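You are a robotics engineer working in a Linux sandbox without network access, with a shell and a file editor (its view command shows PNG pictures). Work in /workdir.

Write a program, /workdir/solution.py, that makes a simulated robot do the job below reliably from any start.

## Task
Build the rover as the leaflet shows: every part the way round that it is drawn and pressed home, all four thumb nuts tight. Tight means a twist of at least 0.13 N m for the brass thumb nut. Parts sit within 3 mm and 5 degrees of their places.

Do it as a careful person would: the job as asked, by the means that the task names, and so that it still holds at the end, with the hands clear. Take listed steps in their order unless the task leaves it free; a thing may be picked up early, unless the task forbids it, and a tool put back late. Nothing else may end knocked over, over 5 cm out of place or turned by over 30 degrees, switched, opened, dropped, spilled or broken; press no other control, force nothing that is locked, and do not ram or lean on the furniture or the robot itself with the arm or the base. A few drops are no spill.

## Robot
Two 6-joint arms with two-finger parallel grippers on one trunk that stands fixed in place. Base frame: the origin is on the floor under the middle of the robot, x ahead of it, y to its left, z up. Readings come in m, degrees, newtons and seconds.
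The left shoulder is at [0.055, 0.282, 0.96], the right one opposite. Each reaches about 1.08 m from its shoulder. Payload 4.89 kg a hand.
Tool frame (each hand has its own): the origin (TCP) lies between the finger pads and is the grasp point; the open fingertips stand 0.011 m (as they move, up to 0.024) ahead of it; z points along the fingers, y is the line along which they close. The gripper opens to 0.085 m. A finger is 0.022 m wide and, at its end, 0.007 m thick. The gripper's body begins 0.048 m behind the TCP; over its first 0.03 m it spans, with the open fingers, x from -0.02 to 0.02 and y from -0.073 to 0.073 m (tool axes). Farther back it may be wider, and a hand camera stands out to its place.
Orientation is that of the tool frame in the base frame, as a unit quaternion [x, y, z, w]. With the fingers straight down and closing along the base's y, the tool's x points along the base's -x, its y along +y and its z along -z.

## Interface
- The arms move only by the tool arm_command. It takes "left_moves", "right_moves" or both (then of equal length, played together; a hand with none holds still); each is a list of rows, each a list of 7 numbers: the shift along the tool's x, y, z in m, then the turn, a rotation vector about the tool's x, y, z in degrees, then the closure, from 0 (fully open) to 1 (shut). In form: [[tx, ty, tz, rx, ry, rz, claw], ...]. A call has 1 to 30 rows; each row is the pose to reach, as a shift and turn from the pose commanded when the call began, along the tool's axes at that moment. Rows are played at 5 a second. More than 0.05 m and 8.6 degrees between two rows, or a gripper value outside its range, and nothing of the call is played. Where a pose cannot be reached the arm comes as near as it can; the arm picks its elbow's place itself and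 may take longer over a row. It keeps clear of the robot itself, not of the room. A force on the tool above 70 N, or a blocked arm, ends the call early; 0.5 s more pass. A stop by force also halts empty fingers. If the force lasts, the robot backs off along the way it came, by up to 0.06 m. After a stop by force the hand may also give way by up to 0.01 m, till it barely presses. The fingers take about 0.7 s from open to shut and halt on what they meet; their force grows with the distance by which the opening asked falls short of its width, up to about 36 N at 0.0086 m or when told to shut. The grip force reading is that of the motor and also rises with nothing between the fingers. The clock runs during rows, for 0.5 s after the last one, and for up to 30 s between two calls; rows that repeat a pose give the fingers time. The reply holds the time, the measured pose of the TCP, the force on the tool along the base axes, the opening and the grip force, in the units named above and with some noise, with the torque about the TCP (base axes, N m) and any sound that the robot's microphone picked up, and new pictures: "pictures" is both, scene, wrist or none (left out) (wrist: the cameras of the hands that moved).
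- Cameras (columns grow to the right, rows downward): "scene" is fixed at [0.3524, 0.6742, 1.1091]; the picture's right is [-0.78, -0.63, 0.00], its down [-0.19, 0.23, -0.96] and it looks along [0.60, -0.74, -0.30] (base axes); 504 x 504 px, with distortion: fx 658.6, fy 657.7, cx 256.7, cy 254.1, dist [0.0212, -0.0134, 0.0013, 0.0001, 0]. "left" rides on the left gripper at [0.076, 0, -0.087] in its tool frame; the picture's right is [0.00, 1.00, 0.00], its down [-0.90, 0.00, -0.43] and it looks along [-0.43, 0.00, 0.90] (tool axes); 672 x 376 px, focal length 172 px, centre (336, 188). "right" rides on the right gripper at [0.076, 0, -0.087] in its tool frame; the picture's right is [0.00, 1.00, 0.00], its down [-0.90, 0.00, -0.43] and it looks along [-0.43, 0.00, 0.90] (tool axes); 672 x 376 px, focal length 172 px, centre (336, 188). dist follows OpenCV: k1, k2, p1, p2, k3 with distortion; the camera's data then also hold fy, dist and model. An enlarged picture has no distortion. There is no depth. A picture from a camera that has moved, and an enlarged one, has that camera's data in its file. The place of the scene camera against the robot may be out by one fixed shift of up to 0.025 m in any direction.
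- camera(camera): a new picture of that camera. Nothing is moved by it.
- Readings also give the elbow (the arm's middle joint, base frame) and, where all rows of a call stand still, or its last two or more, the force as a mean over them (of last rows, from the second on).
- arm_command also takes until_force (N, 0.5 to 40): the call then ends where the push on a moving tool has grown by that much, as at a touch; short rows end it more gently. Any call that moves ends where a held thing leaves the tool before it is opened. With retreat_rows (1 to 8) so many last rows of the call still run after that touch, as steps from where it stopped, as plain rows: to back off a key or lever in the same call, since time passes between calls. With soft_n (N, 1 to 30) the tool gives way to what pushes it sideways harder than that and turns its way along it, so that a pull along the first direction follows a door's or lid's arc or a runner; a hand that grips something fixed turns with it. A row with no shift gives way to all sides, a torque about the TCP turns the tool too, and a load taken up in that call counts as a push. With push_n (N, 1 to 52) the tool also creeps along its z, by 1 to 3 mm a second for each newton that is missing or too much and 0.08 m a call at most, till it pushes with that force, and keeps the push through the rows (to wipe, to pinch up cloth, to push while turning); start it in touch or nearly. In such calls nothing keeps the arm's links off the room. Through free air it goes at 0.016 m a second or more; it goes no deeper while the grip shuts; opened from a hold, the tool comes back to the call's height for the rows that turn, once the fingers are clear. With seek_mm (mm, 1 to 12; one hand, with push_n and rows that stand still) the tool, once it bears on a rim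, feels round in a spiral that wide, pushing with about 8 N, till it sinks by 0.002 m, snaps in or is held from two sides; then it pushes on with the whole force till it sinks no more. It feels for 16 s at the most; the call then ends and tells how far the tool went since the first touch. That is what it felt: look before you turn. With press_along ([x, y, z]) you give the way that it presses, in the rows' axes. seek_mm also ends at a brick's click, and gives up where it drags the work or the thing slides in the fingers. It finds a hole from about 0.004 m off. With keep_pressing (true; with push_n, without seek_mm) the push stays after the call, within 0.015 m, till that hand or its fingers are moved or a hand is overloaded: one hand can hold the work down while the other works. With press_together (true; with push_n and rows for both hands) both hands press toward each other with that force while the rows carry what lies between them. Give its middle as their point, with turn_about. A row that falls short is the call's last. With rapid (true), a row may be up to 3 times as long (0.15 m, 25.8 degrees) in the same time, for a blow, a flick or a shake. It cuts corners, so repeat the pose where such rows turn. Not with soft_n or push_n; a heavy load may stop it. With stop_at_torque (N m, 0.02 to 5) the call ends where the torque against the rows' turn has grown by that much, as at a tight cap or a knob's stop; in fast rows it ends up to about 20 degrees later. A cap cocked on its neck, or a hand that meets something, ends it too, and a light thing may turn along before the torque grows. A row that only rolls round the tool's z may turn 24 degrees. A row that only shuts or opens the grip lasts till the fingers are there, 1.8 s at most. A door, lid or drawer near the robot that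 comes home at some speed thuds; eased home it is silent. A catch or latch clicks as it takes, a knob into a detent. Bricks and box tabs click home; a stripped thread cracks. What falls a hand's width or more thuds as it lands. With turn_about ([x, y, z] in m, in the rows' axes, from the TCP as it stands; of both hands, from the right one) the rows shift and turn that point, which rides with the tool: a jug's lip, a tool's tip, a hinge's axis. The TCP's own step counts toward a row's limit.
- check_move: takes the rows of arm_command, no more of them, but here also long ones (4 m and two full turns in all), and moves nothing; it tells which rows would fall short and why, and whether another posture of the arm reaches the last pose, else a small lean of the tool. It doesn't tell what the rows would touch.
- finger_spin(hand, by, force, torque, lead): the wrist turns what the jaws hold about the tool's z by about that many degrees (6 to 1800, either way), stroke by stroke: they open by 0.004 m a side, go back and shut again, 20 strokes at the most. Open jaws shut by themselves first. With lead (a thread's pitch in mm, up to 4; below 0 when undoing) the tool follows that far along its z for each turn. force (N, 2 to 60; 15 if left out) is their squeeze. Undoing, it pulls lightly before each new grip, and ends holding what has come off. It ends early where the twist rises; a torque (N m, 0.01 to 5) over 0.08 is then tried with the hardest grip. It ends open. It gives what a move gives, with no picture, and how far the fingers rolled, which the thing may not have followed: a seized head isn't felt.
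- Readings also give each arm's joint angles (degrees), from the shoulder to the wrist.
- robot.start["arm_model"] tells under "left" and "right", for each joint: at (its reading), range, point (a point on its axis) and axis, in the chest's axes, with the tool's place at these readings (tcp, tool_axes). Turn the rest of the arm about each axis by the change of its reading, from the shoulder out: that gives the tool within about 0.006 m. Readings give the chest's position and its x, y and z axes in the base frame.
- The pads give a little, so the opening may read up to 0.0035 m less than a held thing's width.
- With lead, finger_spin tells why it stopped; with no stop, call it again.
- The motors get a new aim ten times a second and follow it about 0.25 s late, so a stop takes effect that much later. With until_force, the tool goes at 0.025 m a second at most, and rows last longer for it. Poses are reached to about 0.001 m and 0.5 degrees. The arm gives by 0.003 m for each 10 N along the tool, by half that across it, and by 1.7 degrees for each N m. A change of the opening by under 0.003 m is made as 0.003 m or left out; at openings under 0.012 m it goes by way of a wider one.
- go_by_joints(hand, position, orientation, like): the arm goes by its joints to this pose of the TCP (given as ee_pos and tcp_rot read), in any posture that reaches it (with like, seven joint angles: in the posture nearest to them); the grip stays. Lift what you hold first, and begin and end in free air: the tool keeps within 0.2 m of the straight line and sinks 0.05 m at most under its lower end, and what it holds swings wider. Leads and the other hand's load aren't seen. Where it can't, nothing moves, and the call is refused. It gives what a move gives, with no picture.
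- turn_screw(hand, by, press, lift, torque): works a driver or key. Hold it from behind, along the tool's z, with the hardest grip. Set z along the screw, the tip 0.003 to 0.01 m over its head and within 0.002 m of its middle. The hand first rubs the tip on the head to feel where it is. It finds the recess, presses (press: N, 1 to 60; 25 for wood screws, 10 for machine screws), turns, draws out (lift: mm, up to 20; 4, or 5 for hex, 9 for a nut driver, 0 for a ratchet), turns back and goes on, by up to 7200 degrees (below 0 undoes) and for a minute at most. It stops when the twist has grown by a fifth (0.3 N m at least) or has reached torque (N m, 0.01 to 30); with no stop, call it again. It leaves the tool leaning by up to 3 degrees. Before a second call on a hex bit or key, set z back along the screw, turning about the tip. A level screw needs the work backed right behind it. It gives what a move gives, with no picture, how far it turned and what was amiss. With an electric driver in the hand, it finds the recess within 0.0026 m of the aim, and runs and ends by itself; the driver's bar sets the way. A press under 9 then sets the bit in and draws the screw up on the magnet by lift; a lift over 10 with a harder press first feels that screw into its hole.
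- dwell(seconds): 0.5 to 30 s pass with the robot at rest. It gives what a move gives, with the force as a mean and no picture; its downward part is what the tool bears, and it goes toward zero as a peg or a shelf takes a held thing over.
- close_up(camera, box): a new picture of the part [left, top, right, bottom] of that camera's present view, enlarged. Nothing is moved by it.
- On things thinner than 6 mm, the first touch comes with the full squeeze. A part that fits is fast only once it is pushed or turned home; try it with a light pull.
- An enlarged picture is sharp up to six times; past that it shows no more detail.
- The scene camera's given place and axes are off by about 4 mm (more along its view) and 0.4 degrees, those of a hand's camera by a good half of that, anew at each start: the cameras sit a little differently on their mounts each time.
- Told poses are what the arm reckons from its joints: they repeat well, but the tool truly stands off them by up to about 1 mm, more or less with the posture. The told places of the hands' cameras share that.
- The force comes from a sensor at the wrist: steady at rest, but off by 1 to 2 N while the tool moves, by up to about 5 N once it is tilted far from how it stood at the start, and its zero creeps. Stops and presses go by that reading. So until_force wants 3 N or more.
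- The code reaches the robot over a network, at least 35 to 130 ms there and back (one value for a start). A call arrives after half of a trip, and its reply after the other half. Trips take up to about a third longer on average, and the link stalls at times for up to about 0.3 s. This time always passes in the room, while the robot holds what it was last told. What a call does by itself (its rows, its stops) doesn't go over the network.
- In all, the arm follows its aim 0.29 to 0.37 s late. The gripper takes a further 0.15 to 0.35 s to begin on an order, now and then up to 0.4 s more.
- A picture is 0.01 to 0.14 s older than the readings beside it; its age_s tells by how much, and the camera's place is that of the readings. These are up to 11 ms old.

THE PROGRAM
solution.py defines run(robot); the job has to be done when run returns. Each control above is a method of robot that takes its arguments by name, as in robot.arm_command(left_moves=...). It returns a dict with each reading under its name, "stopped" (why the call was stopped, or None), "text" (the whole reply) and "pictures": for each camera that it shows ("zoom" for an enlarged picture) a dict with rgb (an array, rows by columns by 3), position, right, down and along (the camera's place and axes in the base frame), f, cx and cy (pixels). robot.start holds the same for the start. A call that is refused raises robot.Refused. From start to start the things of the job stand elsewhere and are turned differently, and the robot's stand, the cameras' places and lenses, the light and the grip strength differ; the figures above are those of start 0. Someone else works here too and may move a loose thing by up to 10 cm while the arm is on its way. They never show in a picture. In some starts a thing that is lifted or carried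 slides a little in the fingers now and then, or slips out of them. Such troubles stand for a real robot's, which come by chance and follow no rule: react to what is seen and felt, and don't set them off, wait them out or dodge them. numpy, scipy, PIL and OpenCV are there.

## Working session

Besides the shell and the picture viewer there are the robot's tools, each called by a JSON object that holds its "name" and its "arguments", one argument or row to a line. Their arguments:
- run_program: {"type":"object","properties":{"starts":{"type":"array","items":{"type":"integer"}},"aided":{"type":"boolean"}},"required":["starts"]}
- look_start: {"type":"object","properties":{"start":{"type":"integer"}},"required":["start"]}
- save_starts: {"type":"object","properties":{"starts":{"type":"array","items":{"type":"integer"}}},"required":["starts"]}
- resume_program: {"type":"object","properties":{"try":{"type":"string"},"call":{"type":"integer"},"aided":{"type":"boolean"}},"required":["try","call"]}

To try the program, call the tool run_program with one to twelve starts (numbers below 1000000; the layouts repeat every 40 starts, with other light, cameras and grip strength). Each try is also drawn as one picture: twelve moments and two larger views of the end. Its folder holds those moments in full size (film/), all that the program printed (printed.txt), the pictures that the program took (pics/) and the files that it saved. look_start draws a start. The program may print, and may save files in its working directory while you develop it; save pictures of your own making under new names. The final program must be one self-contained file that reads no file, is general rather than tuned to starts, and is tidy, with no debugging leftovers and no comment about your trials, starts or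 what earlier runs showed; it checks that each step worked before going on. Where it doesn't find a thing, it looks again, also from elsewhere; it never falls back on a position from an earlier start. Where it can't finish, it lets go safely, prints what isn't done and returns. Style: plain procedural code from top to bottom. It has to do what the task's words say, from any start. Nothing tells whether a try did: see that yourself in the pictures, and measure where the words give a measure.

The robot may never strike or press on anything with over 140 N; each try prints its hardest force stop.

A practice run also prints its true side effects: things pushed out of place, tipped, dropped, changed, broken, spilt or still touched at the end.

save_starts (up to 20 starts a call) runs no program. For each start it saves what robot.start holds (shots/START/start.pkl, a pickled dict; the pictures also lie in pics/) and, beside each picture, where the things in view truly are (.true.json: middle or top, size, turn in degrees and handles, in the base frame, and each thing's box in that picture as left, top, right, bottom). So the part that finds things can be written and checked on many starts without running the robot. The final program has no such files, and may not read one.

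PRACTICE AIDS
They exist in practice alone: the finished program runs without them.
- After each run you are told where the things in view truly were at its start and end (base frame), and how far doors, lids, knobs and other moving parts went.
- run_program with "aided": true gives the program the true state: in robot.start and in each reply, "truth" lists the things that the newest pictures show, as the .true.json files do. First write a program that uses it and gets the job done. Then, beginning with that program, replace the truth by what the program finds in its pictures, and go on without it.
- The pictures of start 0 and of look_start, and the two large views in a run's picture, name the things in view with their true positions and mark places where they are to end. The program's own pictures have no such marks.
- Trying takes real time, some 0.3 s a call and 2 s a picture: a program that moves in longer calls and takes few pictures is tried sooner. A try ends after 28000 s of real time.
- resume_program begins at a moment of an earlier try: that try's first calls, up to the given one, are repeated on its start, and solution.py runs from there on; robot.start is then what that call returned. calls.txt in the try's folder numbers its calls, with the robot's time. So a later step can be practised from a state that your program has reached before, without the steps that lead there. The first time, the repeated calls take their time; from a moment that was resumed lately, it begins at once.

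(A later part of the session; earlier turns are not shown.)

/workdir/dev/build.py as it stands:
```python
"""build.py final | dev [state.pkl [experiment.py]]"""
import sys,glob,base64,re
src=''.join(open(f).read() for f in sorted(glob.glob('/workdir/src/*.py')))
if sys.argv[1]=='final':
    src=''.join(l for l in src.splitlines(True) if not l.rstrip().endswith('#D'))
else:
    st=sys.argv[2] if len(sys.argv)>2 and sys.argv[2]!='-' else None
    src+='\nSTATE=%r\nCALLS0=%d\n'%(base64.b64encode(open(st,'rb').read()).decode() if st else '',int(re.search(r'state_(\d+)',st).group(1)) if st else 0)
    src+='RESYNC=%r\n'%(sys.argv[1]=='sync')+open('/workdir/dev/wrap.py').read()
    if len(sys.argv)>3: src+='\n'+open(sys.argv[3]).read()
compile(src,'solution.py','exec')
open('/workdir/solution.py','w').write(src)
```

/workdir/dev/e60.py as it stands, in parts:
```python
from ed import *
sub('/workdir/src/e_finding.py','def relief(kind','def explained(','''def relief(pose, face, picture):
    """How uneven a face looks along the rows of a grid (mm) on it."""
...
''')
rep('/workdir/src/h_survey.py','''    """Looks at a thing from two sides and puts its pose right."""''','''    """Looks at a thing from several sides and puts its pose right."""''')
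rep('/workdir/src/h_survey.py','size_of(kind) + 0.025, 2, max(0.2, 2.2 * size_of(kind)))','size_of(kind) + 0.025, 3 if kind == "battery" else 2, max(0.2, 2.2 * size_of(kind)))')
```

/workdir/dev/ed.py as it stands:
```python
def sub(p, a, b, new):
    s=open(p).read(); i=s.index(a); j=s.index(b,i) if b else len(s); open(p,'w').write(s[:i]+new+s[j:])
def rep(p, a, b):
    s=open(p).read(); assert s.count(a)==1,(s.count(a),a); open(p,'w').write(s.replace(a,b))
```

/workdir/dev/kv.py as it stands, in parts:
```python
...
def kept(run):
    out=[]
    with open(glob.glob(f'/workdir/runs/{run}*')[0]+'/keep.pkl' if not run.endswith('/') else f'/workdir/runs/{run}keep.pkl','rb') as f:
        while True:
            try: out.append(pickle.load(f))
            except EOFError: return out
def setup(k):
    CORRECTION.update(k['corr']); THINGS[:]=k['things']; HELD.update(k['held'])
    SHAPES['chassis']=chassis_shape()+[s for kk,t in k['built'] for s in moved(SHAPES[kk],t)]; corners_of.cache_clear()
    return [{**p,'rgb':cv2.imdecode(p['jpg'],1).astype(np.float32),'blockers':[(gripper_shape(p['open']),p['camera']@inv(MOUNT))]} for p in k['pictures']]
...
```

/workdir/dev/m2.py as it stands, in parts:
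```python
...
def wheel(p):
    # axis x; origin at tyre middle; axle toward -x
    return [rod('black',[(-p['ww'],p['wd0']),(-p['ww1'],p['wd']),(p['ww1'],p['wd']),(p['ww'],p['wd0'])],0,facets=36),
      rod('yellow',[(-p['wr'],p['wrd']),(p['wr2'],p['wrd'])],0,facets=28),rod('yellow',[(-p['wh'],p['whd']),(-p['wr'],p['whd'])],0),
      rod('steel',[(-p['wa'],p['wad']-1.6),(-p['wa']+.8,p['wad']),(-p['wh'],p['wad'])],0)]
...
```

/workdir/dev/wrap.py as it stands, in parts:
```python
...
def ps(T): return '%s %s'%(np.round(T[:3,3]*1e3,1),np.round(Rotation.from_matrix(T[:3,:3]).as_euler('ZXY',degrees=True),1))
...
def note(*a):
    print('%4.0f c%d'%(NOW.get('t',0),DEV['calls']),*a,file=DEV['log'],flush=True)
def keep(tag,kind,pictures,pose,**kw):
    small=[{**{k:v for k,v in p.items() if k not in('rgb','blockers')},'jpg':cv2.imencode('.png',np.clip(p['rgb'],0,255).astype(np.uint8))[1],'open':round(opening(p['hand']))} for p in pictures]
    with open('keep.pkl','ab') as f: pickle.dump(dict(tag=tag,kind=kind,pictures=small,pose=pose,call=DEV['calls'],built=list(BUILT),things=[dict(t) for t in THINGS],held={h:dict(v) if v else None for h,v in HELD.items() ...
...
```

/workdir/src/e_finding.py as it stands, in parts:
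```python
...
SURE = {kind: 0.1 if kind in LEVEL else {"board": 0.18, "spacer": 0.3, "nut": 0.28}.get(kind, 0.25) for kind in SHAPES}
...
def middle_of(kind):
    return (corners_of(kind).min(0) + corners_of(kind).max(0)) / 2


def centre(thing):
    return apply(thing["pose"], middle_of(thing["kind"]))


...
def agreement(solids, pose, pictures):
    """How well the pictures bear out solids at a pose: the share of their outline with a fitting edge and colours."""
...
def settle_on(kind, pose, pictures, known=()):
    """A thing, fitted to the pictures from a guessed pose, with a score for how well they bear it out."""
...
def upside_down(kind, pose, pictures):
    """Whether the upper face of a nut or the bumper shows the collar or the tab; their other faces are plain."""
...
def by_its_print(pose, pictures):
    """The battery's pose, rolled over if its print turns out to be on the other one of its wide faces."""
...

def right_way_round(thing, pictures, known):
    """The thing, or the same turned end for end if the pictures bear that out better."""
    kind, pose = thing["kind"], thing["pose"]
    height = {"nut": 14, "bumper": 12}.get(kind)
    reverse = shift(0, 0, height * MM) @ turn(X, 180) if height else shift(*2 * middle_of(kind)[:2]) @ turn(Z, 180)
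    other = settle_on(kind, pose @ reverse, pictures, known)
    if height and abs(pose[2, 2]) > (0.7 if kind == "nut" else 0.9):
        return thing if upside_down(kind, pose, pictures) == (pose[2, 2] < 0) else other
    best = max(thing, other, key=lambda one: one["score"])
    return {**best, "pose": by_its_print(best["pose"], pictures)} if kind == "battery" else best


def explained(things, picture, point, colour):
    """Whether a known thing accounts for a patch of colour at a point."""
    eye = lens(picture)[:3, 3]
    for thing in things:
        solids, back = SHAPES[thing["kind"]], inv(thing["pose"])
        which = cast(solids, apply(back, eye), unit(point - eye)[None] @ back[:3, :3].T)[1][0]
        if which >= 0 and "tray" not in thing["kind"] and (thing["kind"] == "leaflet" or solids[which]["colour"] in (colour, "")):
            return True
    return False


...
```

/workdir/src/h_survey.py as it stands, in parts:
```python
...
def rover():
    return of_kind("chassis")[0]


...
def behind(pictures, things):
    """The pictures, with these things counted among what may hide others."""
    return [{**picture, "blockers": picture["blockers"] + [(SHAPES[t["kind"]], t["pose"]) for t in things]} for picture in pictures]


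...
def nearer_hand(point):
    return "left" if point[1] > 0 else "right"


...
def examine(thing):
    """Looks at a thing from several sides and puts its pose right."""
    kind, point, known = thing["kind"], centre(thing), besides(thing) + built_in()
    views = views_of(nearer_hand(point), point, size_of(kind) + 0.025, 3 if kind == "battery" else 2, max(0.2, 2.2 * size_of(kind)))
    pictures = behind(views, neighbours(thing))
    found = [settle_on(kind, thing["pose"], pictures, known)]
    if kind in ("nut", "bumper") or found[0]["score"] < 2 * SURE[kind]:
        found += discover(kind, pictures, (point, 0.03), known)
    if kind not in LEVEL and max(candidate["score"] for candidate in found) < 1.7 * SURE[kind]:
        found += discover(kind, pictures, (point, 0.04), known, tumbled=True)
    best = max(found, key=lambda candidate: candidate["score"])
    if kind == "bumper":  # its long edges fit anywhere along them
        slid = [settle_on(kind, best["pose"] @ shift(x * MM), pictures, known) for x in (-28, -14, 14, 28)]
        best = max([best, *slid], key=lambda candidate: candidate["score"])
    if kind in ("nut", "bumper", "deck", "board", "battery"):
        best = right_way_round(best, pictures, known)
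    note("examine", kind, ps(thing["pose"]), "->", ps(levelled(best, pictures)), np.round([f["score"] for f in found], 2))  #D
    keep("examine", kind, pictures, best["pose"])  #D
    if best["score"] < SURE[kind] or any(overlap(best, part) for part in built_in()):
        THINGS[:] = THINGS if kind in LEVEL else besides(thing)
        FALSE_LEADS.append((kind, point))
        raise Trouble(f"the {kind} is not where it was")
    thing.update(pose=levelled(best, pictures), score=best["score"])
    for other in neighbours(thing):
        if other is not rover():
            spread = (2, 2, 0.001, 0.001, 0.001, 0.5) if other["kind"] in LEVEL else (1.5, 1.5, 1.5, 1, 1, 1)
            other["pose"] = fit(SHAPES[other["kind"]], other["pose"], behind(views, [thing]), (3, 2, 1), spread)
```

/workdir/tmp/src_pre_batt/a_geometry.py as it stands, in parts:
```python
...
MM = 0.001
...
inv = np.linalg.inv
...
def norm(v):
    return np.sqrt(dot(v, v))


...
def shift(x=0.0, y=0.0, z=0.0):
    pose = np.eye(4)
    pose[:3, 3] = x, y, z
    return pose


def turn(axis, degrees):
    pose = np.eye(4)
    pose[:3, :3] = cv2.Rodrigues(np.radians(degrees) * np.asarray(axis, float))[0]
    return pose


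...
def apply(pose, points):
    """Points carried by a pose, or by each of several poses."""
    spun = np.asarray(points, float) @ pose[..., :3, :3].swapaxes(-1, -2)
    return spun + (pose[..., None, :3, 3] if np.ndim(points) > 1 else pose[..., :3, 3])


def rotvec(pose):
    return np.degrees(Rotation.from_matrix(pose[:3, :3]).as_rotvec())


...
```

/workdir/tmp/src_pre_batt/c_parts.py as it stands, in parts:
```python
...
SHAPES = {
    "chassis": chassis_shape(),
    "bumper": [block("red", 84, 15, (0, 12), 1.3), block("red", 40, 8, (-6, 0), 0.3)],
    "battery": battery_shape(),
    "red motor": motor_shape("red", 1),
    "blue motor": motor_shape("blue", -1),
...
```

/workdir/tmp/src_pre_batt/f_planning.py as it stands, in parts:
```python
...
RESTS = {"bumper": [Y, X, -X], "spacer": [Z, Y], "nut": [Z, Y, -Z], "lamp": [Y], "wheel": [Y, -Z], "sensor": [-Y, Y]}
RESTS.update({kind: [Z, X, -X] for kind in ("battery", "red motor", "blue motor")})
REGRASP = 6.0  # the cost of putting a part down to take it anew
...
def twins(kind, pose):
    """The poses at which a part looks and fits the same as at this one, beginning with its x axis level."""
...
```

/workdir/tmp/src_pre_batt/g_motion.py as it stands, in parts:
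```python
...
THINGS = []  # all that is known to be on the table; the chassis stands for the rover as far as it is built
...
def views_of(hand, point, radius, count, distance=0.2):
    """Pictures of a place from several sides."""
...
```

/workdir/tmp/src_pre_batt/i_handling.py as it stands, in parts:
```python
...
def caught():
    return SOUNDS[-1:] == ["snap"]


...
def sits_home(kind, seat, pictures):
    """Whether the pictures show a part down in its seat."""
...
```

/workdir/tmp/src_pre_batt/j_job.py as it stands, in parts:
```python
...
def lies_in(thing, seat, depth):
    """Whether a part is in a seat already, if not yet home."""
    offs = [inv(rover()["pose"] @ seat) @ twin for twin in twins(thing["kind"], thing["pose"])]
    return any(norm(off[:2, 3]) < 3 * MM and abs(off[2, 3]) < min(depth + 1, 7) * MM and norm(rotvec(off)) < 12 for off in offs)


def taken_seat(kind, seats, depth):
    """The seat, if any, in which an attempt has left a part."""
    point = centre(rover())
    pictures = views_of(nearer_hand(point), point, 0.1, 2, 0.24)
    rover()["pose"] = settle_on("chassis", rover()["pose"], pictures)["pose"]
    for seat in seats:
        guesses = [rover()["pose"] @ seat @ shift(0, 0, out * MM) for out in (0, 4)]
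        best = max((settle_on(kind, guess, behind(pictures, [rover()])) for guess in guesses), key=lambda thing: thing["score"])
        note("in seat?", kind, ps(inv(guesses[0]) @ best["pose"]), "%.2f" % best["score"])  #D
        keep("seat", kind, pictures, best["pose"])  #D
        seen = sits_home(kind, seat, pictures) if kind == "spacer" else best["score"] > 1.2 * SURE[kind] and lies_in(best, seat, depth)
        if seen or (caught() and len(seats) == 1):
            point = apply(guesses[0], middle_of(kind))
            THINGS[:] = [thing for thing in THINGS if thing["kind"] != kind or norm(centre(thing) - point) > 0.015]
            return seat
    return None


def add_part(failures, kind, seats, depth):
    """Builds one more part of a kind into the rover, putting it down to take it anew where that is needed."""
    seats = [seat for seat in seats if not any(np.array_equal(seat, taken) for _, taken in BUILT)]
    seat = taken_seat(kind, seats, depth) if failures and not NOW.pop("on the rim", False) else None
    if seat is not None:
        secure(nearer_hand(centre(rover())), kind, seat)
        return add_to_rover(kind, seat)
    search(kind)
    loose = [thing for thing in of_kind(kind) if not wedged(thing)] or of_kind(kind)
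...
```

```bash
cd /workdir/dev && python - <<'EOF'
from ed import *
rep('/workdir/src/f_planning.py','''RESTS.update({kind: [Z, X, -X] for kind in ("battery", "red motor", "blue motor")})''','''RESTS.update({"battery": [Z, X, -X, -Z], "red motor": [Z, X, -X], "blue motor": [Z, X, -X]})''')
rep('/workdir/src/j_job.py','''        seen = sits_home(kind, seat, pictures) if kind == "spacer" else best["score"] > 1.2 * SURE[kind] and lies_in(best, seat, depth)
        if seen or (caught() and len(seats) == 1):''','''        seen = best["score"] > 1.2 * SURE[kind] and lies_in(best, seat, depth)
        if sits_home(kind, seat, pictures) if kind == "spacer" else seen or (caught() and len(seats) == 1):''')
EOF
cd .. && python dev/build.py dev && cd dev && python t56.py 2>&1 | tail -12 | head -4; cat /workdir/src/d_vision.py
```

```text
down (0.66, 0.27) 0 l c35 w48 up[1 0 0] tilts[45, 45] | l c19 w48 up[0 0 1] tilts[30, 60] | l c4 w26 up[0 0 1] tilts[0, 0]
down (0.66, 0.27) 90 l c45 w26 up[ 0  0 -1] tilts[0, 0] | l c33 w48 up[1 0 0] tilts[45, 45] | l c19 w48 up[0 0 1] tilts[30, 60] | l c4 w26 up[0 0 1] tilts[0, 0]
down (0.62, -0.3) 40 r c38 w48 up[1 0 0] tilts[45, 45] | r c19 w48 up[0 0 1] tilts[45, 45] | r c5 w26 up[0 0 1] tilts[0, 0]
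side (0.66, 0.27) 0 l c20 w48 up[0 0 1] tilts[45, 45] | l c4 w26 up[0 0 1] tilts[0, 0]


# ---------------------------------------------------------------- fitting shapes to pictures

MOUNT = np.array([[0, -0.9024, -0.4308, 0.076], [1, 0, 0, 0], [0, -0.4308, 0.9024, -0.087], [0, 0, 0, 1.0]])
CORRECTION = {hand: np.eye(4) for hand in HANDS}

# Per colour: log red/green, log blue/green, log lightness, and how much that lightness varies.
PALETTE = {
    "red": (0.8, 0.0, 4.7, 9),
    "orange": (0.47, -0.55, 4.9, 9),
    "amber": (0.42, -0.9, 4.9, 9),
    "yellow": (0.16, -0.92, 5.0, 9),
    "brass": (0.14, -0.66, 5.0, 9),
    "blue": (-0.35, 0.55, 4.6, 9),
    "teal": (-0.62, 0.07, 5.0, 9),
    "tan": (0.15, -0.16, 5.1, 0.6),
    "white": (0.0, -0.01, 5.35, 0.45),
    "steel": (0.02, -0.03, 4.9, 9),
    "black": (-0.02, 0.04, 4.0, 0.5),
    "": (0.0, 0.0, 4.9, 9),
}
COLOURS = list(PALETTE)
TINTS = np.array(list(PALETTE.values()))[:, :3]
BLACK, NOTHING = COLOURS.index("black"), COLOURS.index("")
TABLE_TINT = np.array([-0.13, 0.11])
GLARE = 5.42


def lens(picture):
    """The camera's pose for a picture."""
    return picture["camera"] @ CORRECTION[picture["hand"]]


def pixels(picture, points):
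    """Where points, given in the camera's frame, fall in the picture."""
    return points[..., :2] / np.maximum(points[..., 2:], 0.005) * picture["f"] + picture["centre"]


def inside(picture, spots, border=3):
    return ((spots > border) & (spots < np.array(picture["rgb"].shape[1::-1]) - border)).all(-1)


def sample(image, spots):
    spots = (spots - 0.5).astype(np.float32)
    return cv2.remap(image, spots[..., 0], spots[..., 1], cv2.INTER_LINEAR, borderMode=cv2.BORDER_REPLICATE)


def tint(rgb):
    logs = np.log(rgb + np.float32(12))
    return np.stack([logs[..., 0] - logs[..., 1], logs[..., 2] - logs[..., 1], np.log(rgb.mean(-1) + np.float32(12))], -1)


def likeness(tints, colour):
    """How well tints suit a colour, from 0 to 1."""
    red, blue, light, spread = PALETTE[colour]
    strength = np.hypot(red, blue)
    off = (tints[..., :2] - [red, blue]) @ turn(Z, heading([red, blue]))[:2, :2]
    if strength > 0.4:
        off[..., 1] *= strength / np.maximum(strength + off[..., 0], strength)
        off[..., 0] = np.minimum(off[..., 0], 0)
    darker = tints[..., 2] - light
    darker = np.maximum(darker, 0) if colour == "black" else np.minimum(darker, 0)
    widths = 0.06 + strength * np.array([0.25, 0.07])
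    like = np.exp(-0.5 * (((off / widths) ** 2).sum(-1) + (darker / spread) ** 2))
    return np.maximum(like, 0.8 * (tints[..., 2] > GLARE)) if colour == "brass" else like


def outline(solids, eye, step):
    """Points on the edges that show from the eye: place, direction, and colour and facing on either side."""
    ends = np.vstack([solid["corners"][solid["edges"]] for solid in solids])
    sides = np.vstack([solid["sides"] for solid in solids])
    front = np.einsum("eij,ej->ei", sides, eye - ends[:, 0]) > 0
    ends = ends[(front[:, 0] != front[:, 1]) | (front[:, 0] & np.concatenate([solid["crisp"] for solid in solids]))]
    along = ends[:, 1] - ends[:, 0]
    total = np.concatenate([[0], np.cumsum(norm(np.cross(along, unit(ends[:, 0] - eye))))])
    place = np.interp(np.arange(step / 2, total[-1], step), total, np.arange(len(total)))
    edge = np.minimum(place.astype(int), len(ends) - 1)
    points, along = ends[edge, 0] + along[edge] * (place - edge)[:, None], unit(along[edge])
    across = unit(np.cross(points - eye, along))
    rays = unit(points - eye + across * np.array([-0.12, 0, 0.12])[:, None, None] * MM)
    depth, which, facing = (v.reshape(3, len(points), -1) for v in cast(solids, eye, rays.reshape(-1, 3)))
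    depth = np.minimum(depth[..., 0], 9.0)
    colour = np.array([COLOURS.index(solid["colour"]) for solid in solids] + [NOTHING])[which[::2, :, 0]]
    flush = (colour[0] == colour[1]) & ((facing[0] * facing[2]).sum(1) > 0.6) & (abs(depth[0] - depth[2]) < MM)
    shows = (depth[1] > norm(points - eye) - 0.2 * MM) & ~flush
    return points[shows], across[shows], colour.T[shows], facing[::2].swapaxes(0, 1)[shows]


def edges_in(picture, solids, pose, spacing):
    """The unhidden outline of solids at a pose, in the camera's frame, with the step in tint expected across it."""
    camera = lens(picture)
    to_camera = inv(camera) @ pose
    distance = np.median([norm(apply(to_camera, solid["middle"])) for solid in solids])
    points, across, colour, facing = outline(solids, inv(to_camera)[:3, 3], spacing * distance / picture["f"])
    points, across = apply(to_camera, points), across @ to_camera[:3, :3].T
    spots = pixels(picture, points)
    keep = inside(picture, spots) & (points[:, 2] > 0.02)
    for blocker, where in picture["blockers"]:
        seen_from = inv(where) @ camera
        for aside in (-0.7 * MM, 0.7 * MM):
            rays = unit(points[keep] + aside * across[keep]) @ seen_from[:3, :3].T
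            keep[keep] = cast(blocker, seen_from[:3, 3], rays)[0] > norm(points[keep]) + 0.3 * MM
    points, across, spots, colour, upward = points[keep], across[keep], spots[keep], colour[keep], facing[keep] @ pose[2, :3]
    step = TINTS[colour[:, 1]] - TINTS[colour[:, 0]]
    dark = colour == BLACK
    step[:, 2] = np.where(dark[:, 0] != dark[:, 1], 1.0 * dark[:, 0] - dark[:, 1], 0)
    alike = colour[:, 0] == colour[:, 1]
    step[alike, 2] = 0.7 * np.diff(np.maximum(upward[alike], 0))[:, 0]
    along = np.cross(across, points)
    tangent = unit(pixels(picture, points + 1e-3 * along) - spots)
    return {"points": points, "spots": spots, "normals": tangent[:, ::-1] * [-1, 1], "colour": colour, "step": step}


def profiles(picture, edges, reach):
    """Across each edge point: offsets in pixels, and how well a real edge there suits the expected one."""
    offsets = np.arange(-reach - 2, reach + 2.1, 0.5)
    spots = edges["spots"][:, None] + edges["normals"][:, None] * offsets[:, None]
    along = edges["normals"][:, None, ::-1] * [1, -1]
    rgb = sum(sample(picture["rgb"], spots + k * along) for k in (-1.5, 0, 1.5)) / 3
    slope = norm(rgb[:, 6:-2] - rgb[:, 2:-6]) / 2
    tints = tint(rgb)
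    step = tints[:, 8:] - tints[:, :-8]
    sure = np.clip(norm(edges["step"]) / 0.35, 0, 1)[:, None]
    step[..., 2] *= np.where(abs(edges["step"][:, 2:]) > 0.1, 1, 0.4)
    suits = np.clip(0.25 + 1.5 * (unit(step) * unit(edges["step"])[:, None]).sum(-1), 0.05, 1)
    suits = np.maximum(suits, 0.7 * (np.maximum(tints[:, 8:, 2], tints[:, :-8, 2]) > GLARE))
    peak = np.zeros(slope.shape)
    peak[:, 1:-1] = (slope[:, 1:-1] >= slope[:, :-2]) & (slope[:, 1:-1] > slope[:, 2:])
    bend = np.minimum(np.roll(slope, 1, 1) - 2 * slope + np.roll(slope, -1, 1), -1e-6)
    exact = offsets[4:-4] + 0.25 * np.clip((np.roll(slope, 1, 1) - np.roll(slope, -1, 1)) / bend, -1, 1)
    faint = np.maximum(slope - 0.8, 0)
    return exact, peak * faint / (faint + 3) * (sure * suits + (1 - sure) * 0.6)


def nudge(twist):
    """The pose for a small shift (m) and turn (radians)."""
    return shift(*twist[:3]) @ turn(twist[3:], np.degrees(1))


def carried(pose):
    """The matrix that carries a small shift and turn from a pose's own axes into those it is given in."""
    spin = pose[:3, :3]
    return np.block([[spin, np.cross(pose[:3, 3], spin.T).T], [np.zeros((3, 3)), spin]])


def edge_term(picture, solids, pose, reach, spacing=5):
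    """Edge candidates for a picture, and how each point's offset changes as the solids move before the camera."""
    edges = edges_in(picture, solids, pose, spacing)
    points, normals = edges["points"], edges["normals"]
    if len(points) < 5:
        return None
    depth = points[:, 2:]
    pull = np.hstack([normals, -(normals * points[:, :2]).sum(1, keepdims=True) / depth]) * picture["f"] / depth
    scale = max(1.0, reach * picture["f"] / np.median(depth))
    offsets, worth = profiles(picture, edges, int(min(max(scale, 3), 40)))
    return {"slopes": np.hstack([pull, np.cross(points, pull)]), "offsets": offsets, "worth": worth, "scale": scale}


def best_step(terms, stiffness, rest):
    """Robust least squares: the unknowns that bring the edge points onto edges, held toward rest by stiffness."""
    step = np.zeros(len(rest))
    for narrow in (0.7, 0.5, 0.35, 0.25, 0.2):
        weights, pulls = stiffness.copy(), stiffness @ (rest - step)
        for term in terms:
            width = max(term["scale"] * narrow, 0.9)
            gaps = term["offsets"] - (term["slopes"] @ step)[:, None]
            worth = term["worth"] * np.exp(-0.5 * (gaps / width) ** 2)
            best = np.arange(len(gaps)), worth.argmax(1)
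            weighed = term["slopes"].T * worth[best] / width**2 * 0.3
            weights += weighed @ term["slopes"]
            pulls += weighed @ gaps[best]
        step += np.linalg.solve(weights, pulls)
    return step


def fit(solids, pose, pictures, reaches=(4, 2, 1), spread=(20, 20, 20, 30, 30, 30), axes=None):
    """The pose, near the given one, at which the solids suit the pictures; spread (mm, degrees) is along axes."""
    axes = placed(np.eye(4) if axes is None else axes, pose[:3, 3])
    stiffness = np.diag(1 / (np.array(spread) * np.repeat([MM, np.radians(1)], 3)) ** 2)
    gone = np.zeros(6)
    for reach in reaches:
        terms = []
        for picture in pictures:
            term = edge_term(picture, solids, pose, reach * MM)
            if term:
                terms.append({**term, "slopes": term["slopes"] @ carried(inv(lens(picture)) @ axes)})
        step = best_step(terms, stiffness, -gone)
        pose, gone = axes @ nudge(step) @ inv(axes) @ pose, gone + step
        axes = placed(axes, pose[:3, 3])
    return pose
```

```bash
cd /workdir && grep -n "lies_in" src/*.py; cd dev && cat > t57.py <<'EOF'
from off import *
o=[]
W=SHAPES['wheel']
def ax(pose,P):
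    return agreement(W[2:],pose,[{**p,'blockers':p['blockers']+[(W[:1],pose)]} for p in P])
for run in sorted(glob.glob('/workdir/runs/*/keep.pkl')):
    r=run.split('/')[-2]
    if int(r[:3]) <40: continue
    for k in kept(r+'/'):
        if k['tag']=='examine' and k['kind']=='wheel':
            P=setup(k); a=k['pose']; b=a@turn(X,180)
            o.append((round(ax(a,P),2),round(ax(b,P),2),r[9:],round(a[2,2],1)))
o.sort(key=lambda e:e[0]-e[1])
print(len(o)); print([tuple(map(lambda v: v if isinstance(v,str) else float(v),e)) for e in o[:25]])
EOF
python t57.py
```

```text
src/j_job.py:54:def lies_in(thing, seat, depth):
src/j_job.py:70:        seen = best["score"] > 1.2 * SURE[kind] and lies_in(best, seat, depth)
48
[(0.0, 0.16, '63', 0.9), (0.0, 0.14, '56', 0.9), (0.32, 0.2, '69', 0.0), (0.32, 0.18, '53', -0.0), (0.33, 0.12, '49', -0.0), (0.34, 0.12, '51', 0.0), (0.37, 0.14, '60', -0.0), (0.32, 0.09, '53', 0.0), (0.37, 0.13, '63', 0.0), (0.34, 0.09, '53', 0.0), (0.35, 0.07, '42', -0.0), (0.33, 0.05, '76', -0.0), (0.35, 0.06, '187', -0.0), (0.34, 0.05, '50', -0.0), (0.4, 0.11, '68', -0.0), (0.39, 0.08, '43', 0.0), (0.37, 0.06, '48', 0.0), (0.37, 0.06, '61', 0.0), (0.38, 0.06, '41', -0.0), (0.39, 0.07, '69', -0.0), (0.39, 0.06, '68', 0.0), (0.42, 0.08, '76', 0.0), (0.38, 0.04, '49', 0.0), (0.39, 0.05, '64', 0.0), (0.38, 0.04, '46', 0.0)]
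```

```bash
cd /workdir/dev && cat > e61.py <<'EOF'
from ed import *
sub('/workdir/src/e_finding.py','def right_way_round(','def explained(','''def axle_score(pose, pictures):
    """How well the pictures bear out the axle of a wheel."""
    tyre, axle = SHAPES["wheel"][:1], SHAPES["wheel"][2:]
    return agreement(axle, pose, [{**picture, "blockers": picture["blockers"] + [(tyre, pose)]} for picture in pictures])


def right_way_round(thing, pictures, known):
    """The thing, or the same turned end for end if the pictures bear that out better."""
    kind, pose = thing["kind"], thing["pose"]
    height = {"nut": 14, "bumper": 12, "wheel": 0}.get(kind)
    reverse = shift(*2 * middle_of(kind)[:2]) @ turn(Z, 180) if height is None else shift(0, 0, height * MM) @ turn(X, 180)
    other = settle_on(kind, pose @ reverse, pictures, known)
    if kind == "wheel":
        return other if axle_score(pose @ reverse, pictures) > max(0.25, axle_score(pose, pictures)) else thing
    if height and abs(pose[2, 2]) > (0.7 if kind == "nut" else 0.9):
        return thing if upside_down(kind, pose, pictures) == (pose[2, 2] < 0) else other
    best = max(thing, other, key=lambda one: one["score"])
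    return {**best, "pose": by_its_print(best["pose"], pictures)} if kind == "battery" else best


''')
rep('/workdir/src/h_survey.py','if kind in ("nut", "bumper", "deck", "board", "battery"):','if kind in ("nut", "bumper", "wheel", "deck", "board", "battery"):')
sub('/workdir/src/j_job.py','def lies_in(','def add_part(','''def lies_in(kind, seat, depth, pictures):
    """Whether the pictures show a part in a seat already, if not yet home."""
    if kind == "spacer":
        return sits_home(kind, seat, pictures)
    home = rover()["pose"] @ seat
    found = [settle_on(kind, home @ shift(0, 0, out * MM), behind(pictures, [rover()])) for out in (0, 4)]
    best = max(found, key=lambda thing: thing["score"])
    note("in seat?", kind, ps(inv(home) @ best["pose"]), "%.2f" % best["score"])  #D
    keep("seat", kind, pictures, best["pose"])  #D
    offs = [inv(home) @ twin for twin in twins(kind, best["pose"]) if best["score"] > 1.2 * SURE[kind]]
    return any(norm(off[:2, 3]) < 3 * MM and abs(off[2, 3]) < min(depth + 1, 7) * MM and norm(rotvec(off)) < 12 for off in offs)


def taken_seat(kind, seats, depth):
    """The seat, if any, in which an attempt has left a part."""
    point = centre(rover())
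    pictures = views_of(nearer_hand(point), point, 0.1, 2, 0.24)
    rover()["pose"] = settle_on("chassis", rover()["pose"], pictures)["pose"]
    for seat in seats:
        if lies_in(kind, seat, depth, pictures) or (caught() and len(seats) == 1):
            point = apply(rover()["pose"] @ seat, middle_of(kind))
            THINGS[:] = [thing for thing in THINGS if thing["kind"] != kind or norm(centre(thing) - point) > 0.015]
            return seat
    return None


''')
EOF
python e61.py && cd .. && python dev/build.py dev && cd dev && cat > t58.py <<'EOF'
from off import *
from collections import Counter
C=Counter()
for run in sorted(glob.glob('/workdir/runs/044*/keep.pkl'))[:8]:
    r=run.split('/')[-2]
    for k in kept(r+'/'):
        if k['tag']=='examine' and k['kind'] in ('wheel','bumper','battery','nut'):
            P=setup(k); kind=k['kind']
            t={'kind':kind,'pose':k['pose'],'score':agreement(SHAPES[kind],k['pose'],P)}
            if t['score']<SURE[kind]: continue
            h={'nut':14,'bumper':12,'wheel':0}.get(kind)
            f=settle_on(kind,k['pose']@(shift(0,0,h*MM)@turn(X,180) if h is not None else shift(0,0,.017)@turn(Y,180)),P)
            a,b=(right_way_round(x,P,[]) for x in (t,f))
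            C[kind,bool(a['pose'][:3,2]@k['pose'][:3,2]>0.8),bool(b['pose'][:3,2]@k['pose'][:3,2]>0.8)]+=1
print(C)
EOF
python t58.py 2>&1 | grep -v '^relief\|^print' | tail
```

```text
Counter({('nut', True, True): 53, ('wheel', True, True): 16, ('bumper', True, True): 12, ('battery', True, True): 9, ('wheel', True, False): 1})
```

```bash
cd /workdir && python dev/build.py dev && python -c "import solution" && rm -rf tmp/src_046 && cp -r src tmp/src_046
```

```text
(no output)
```

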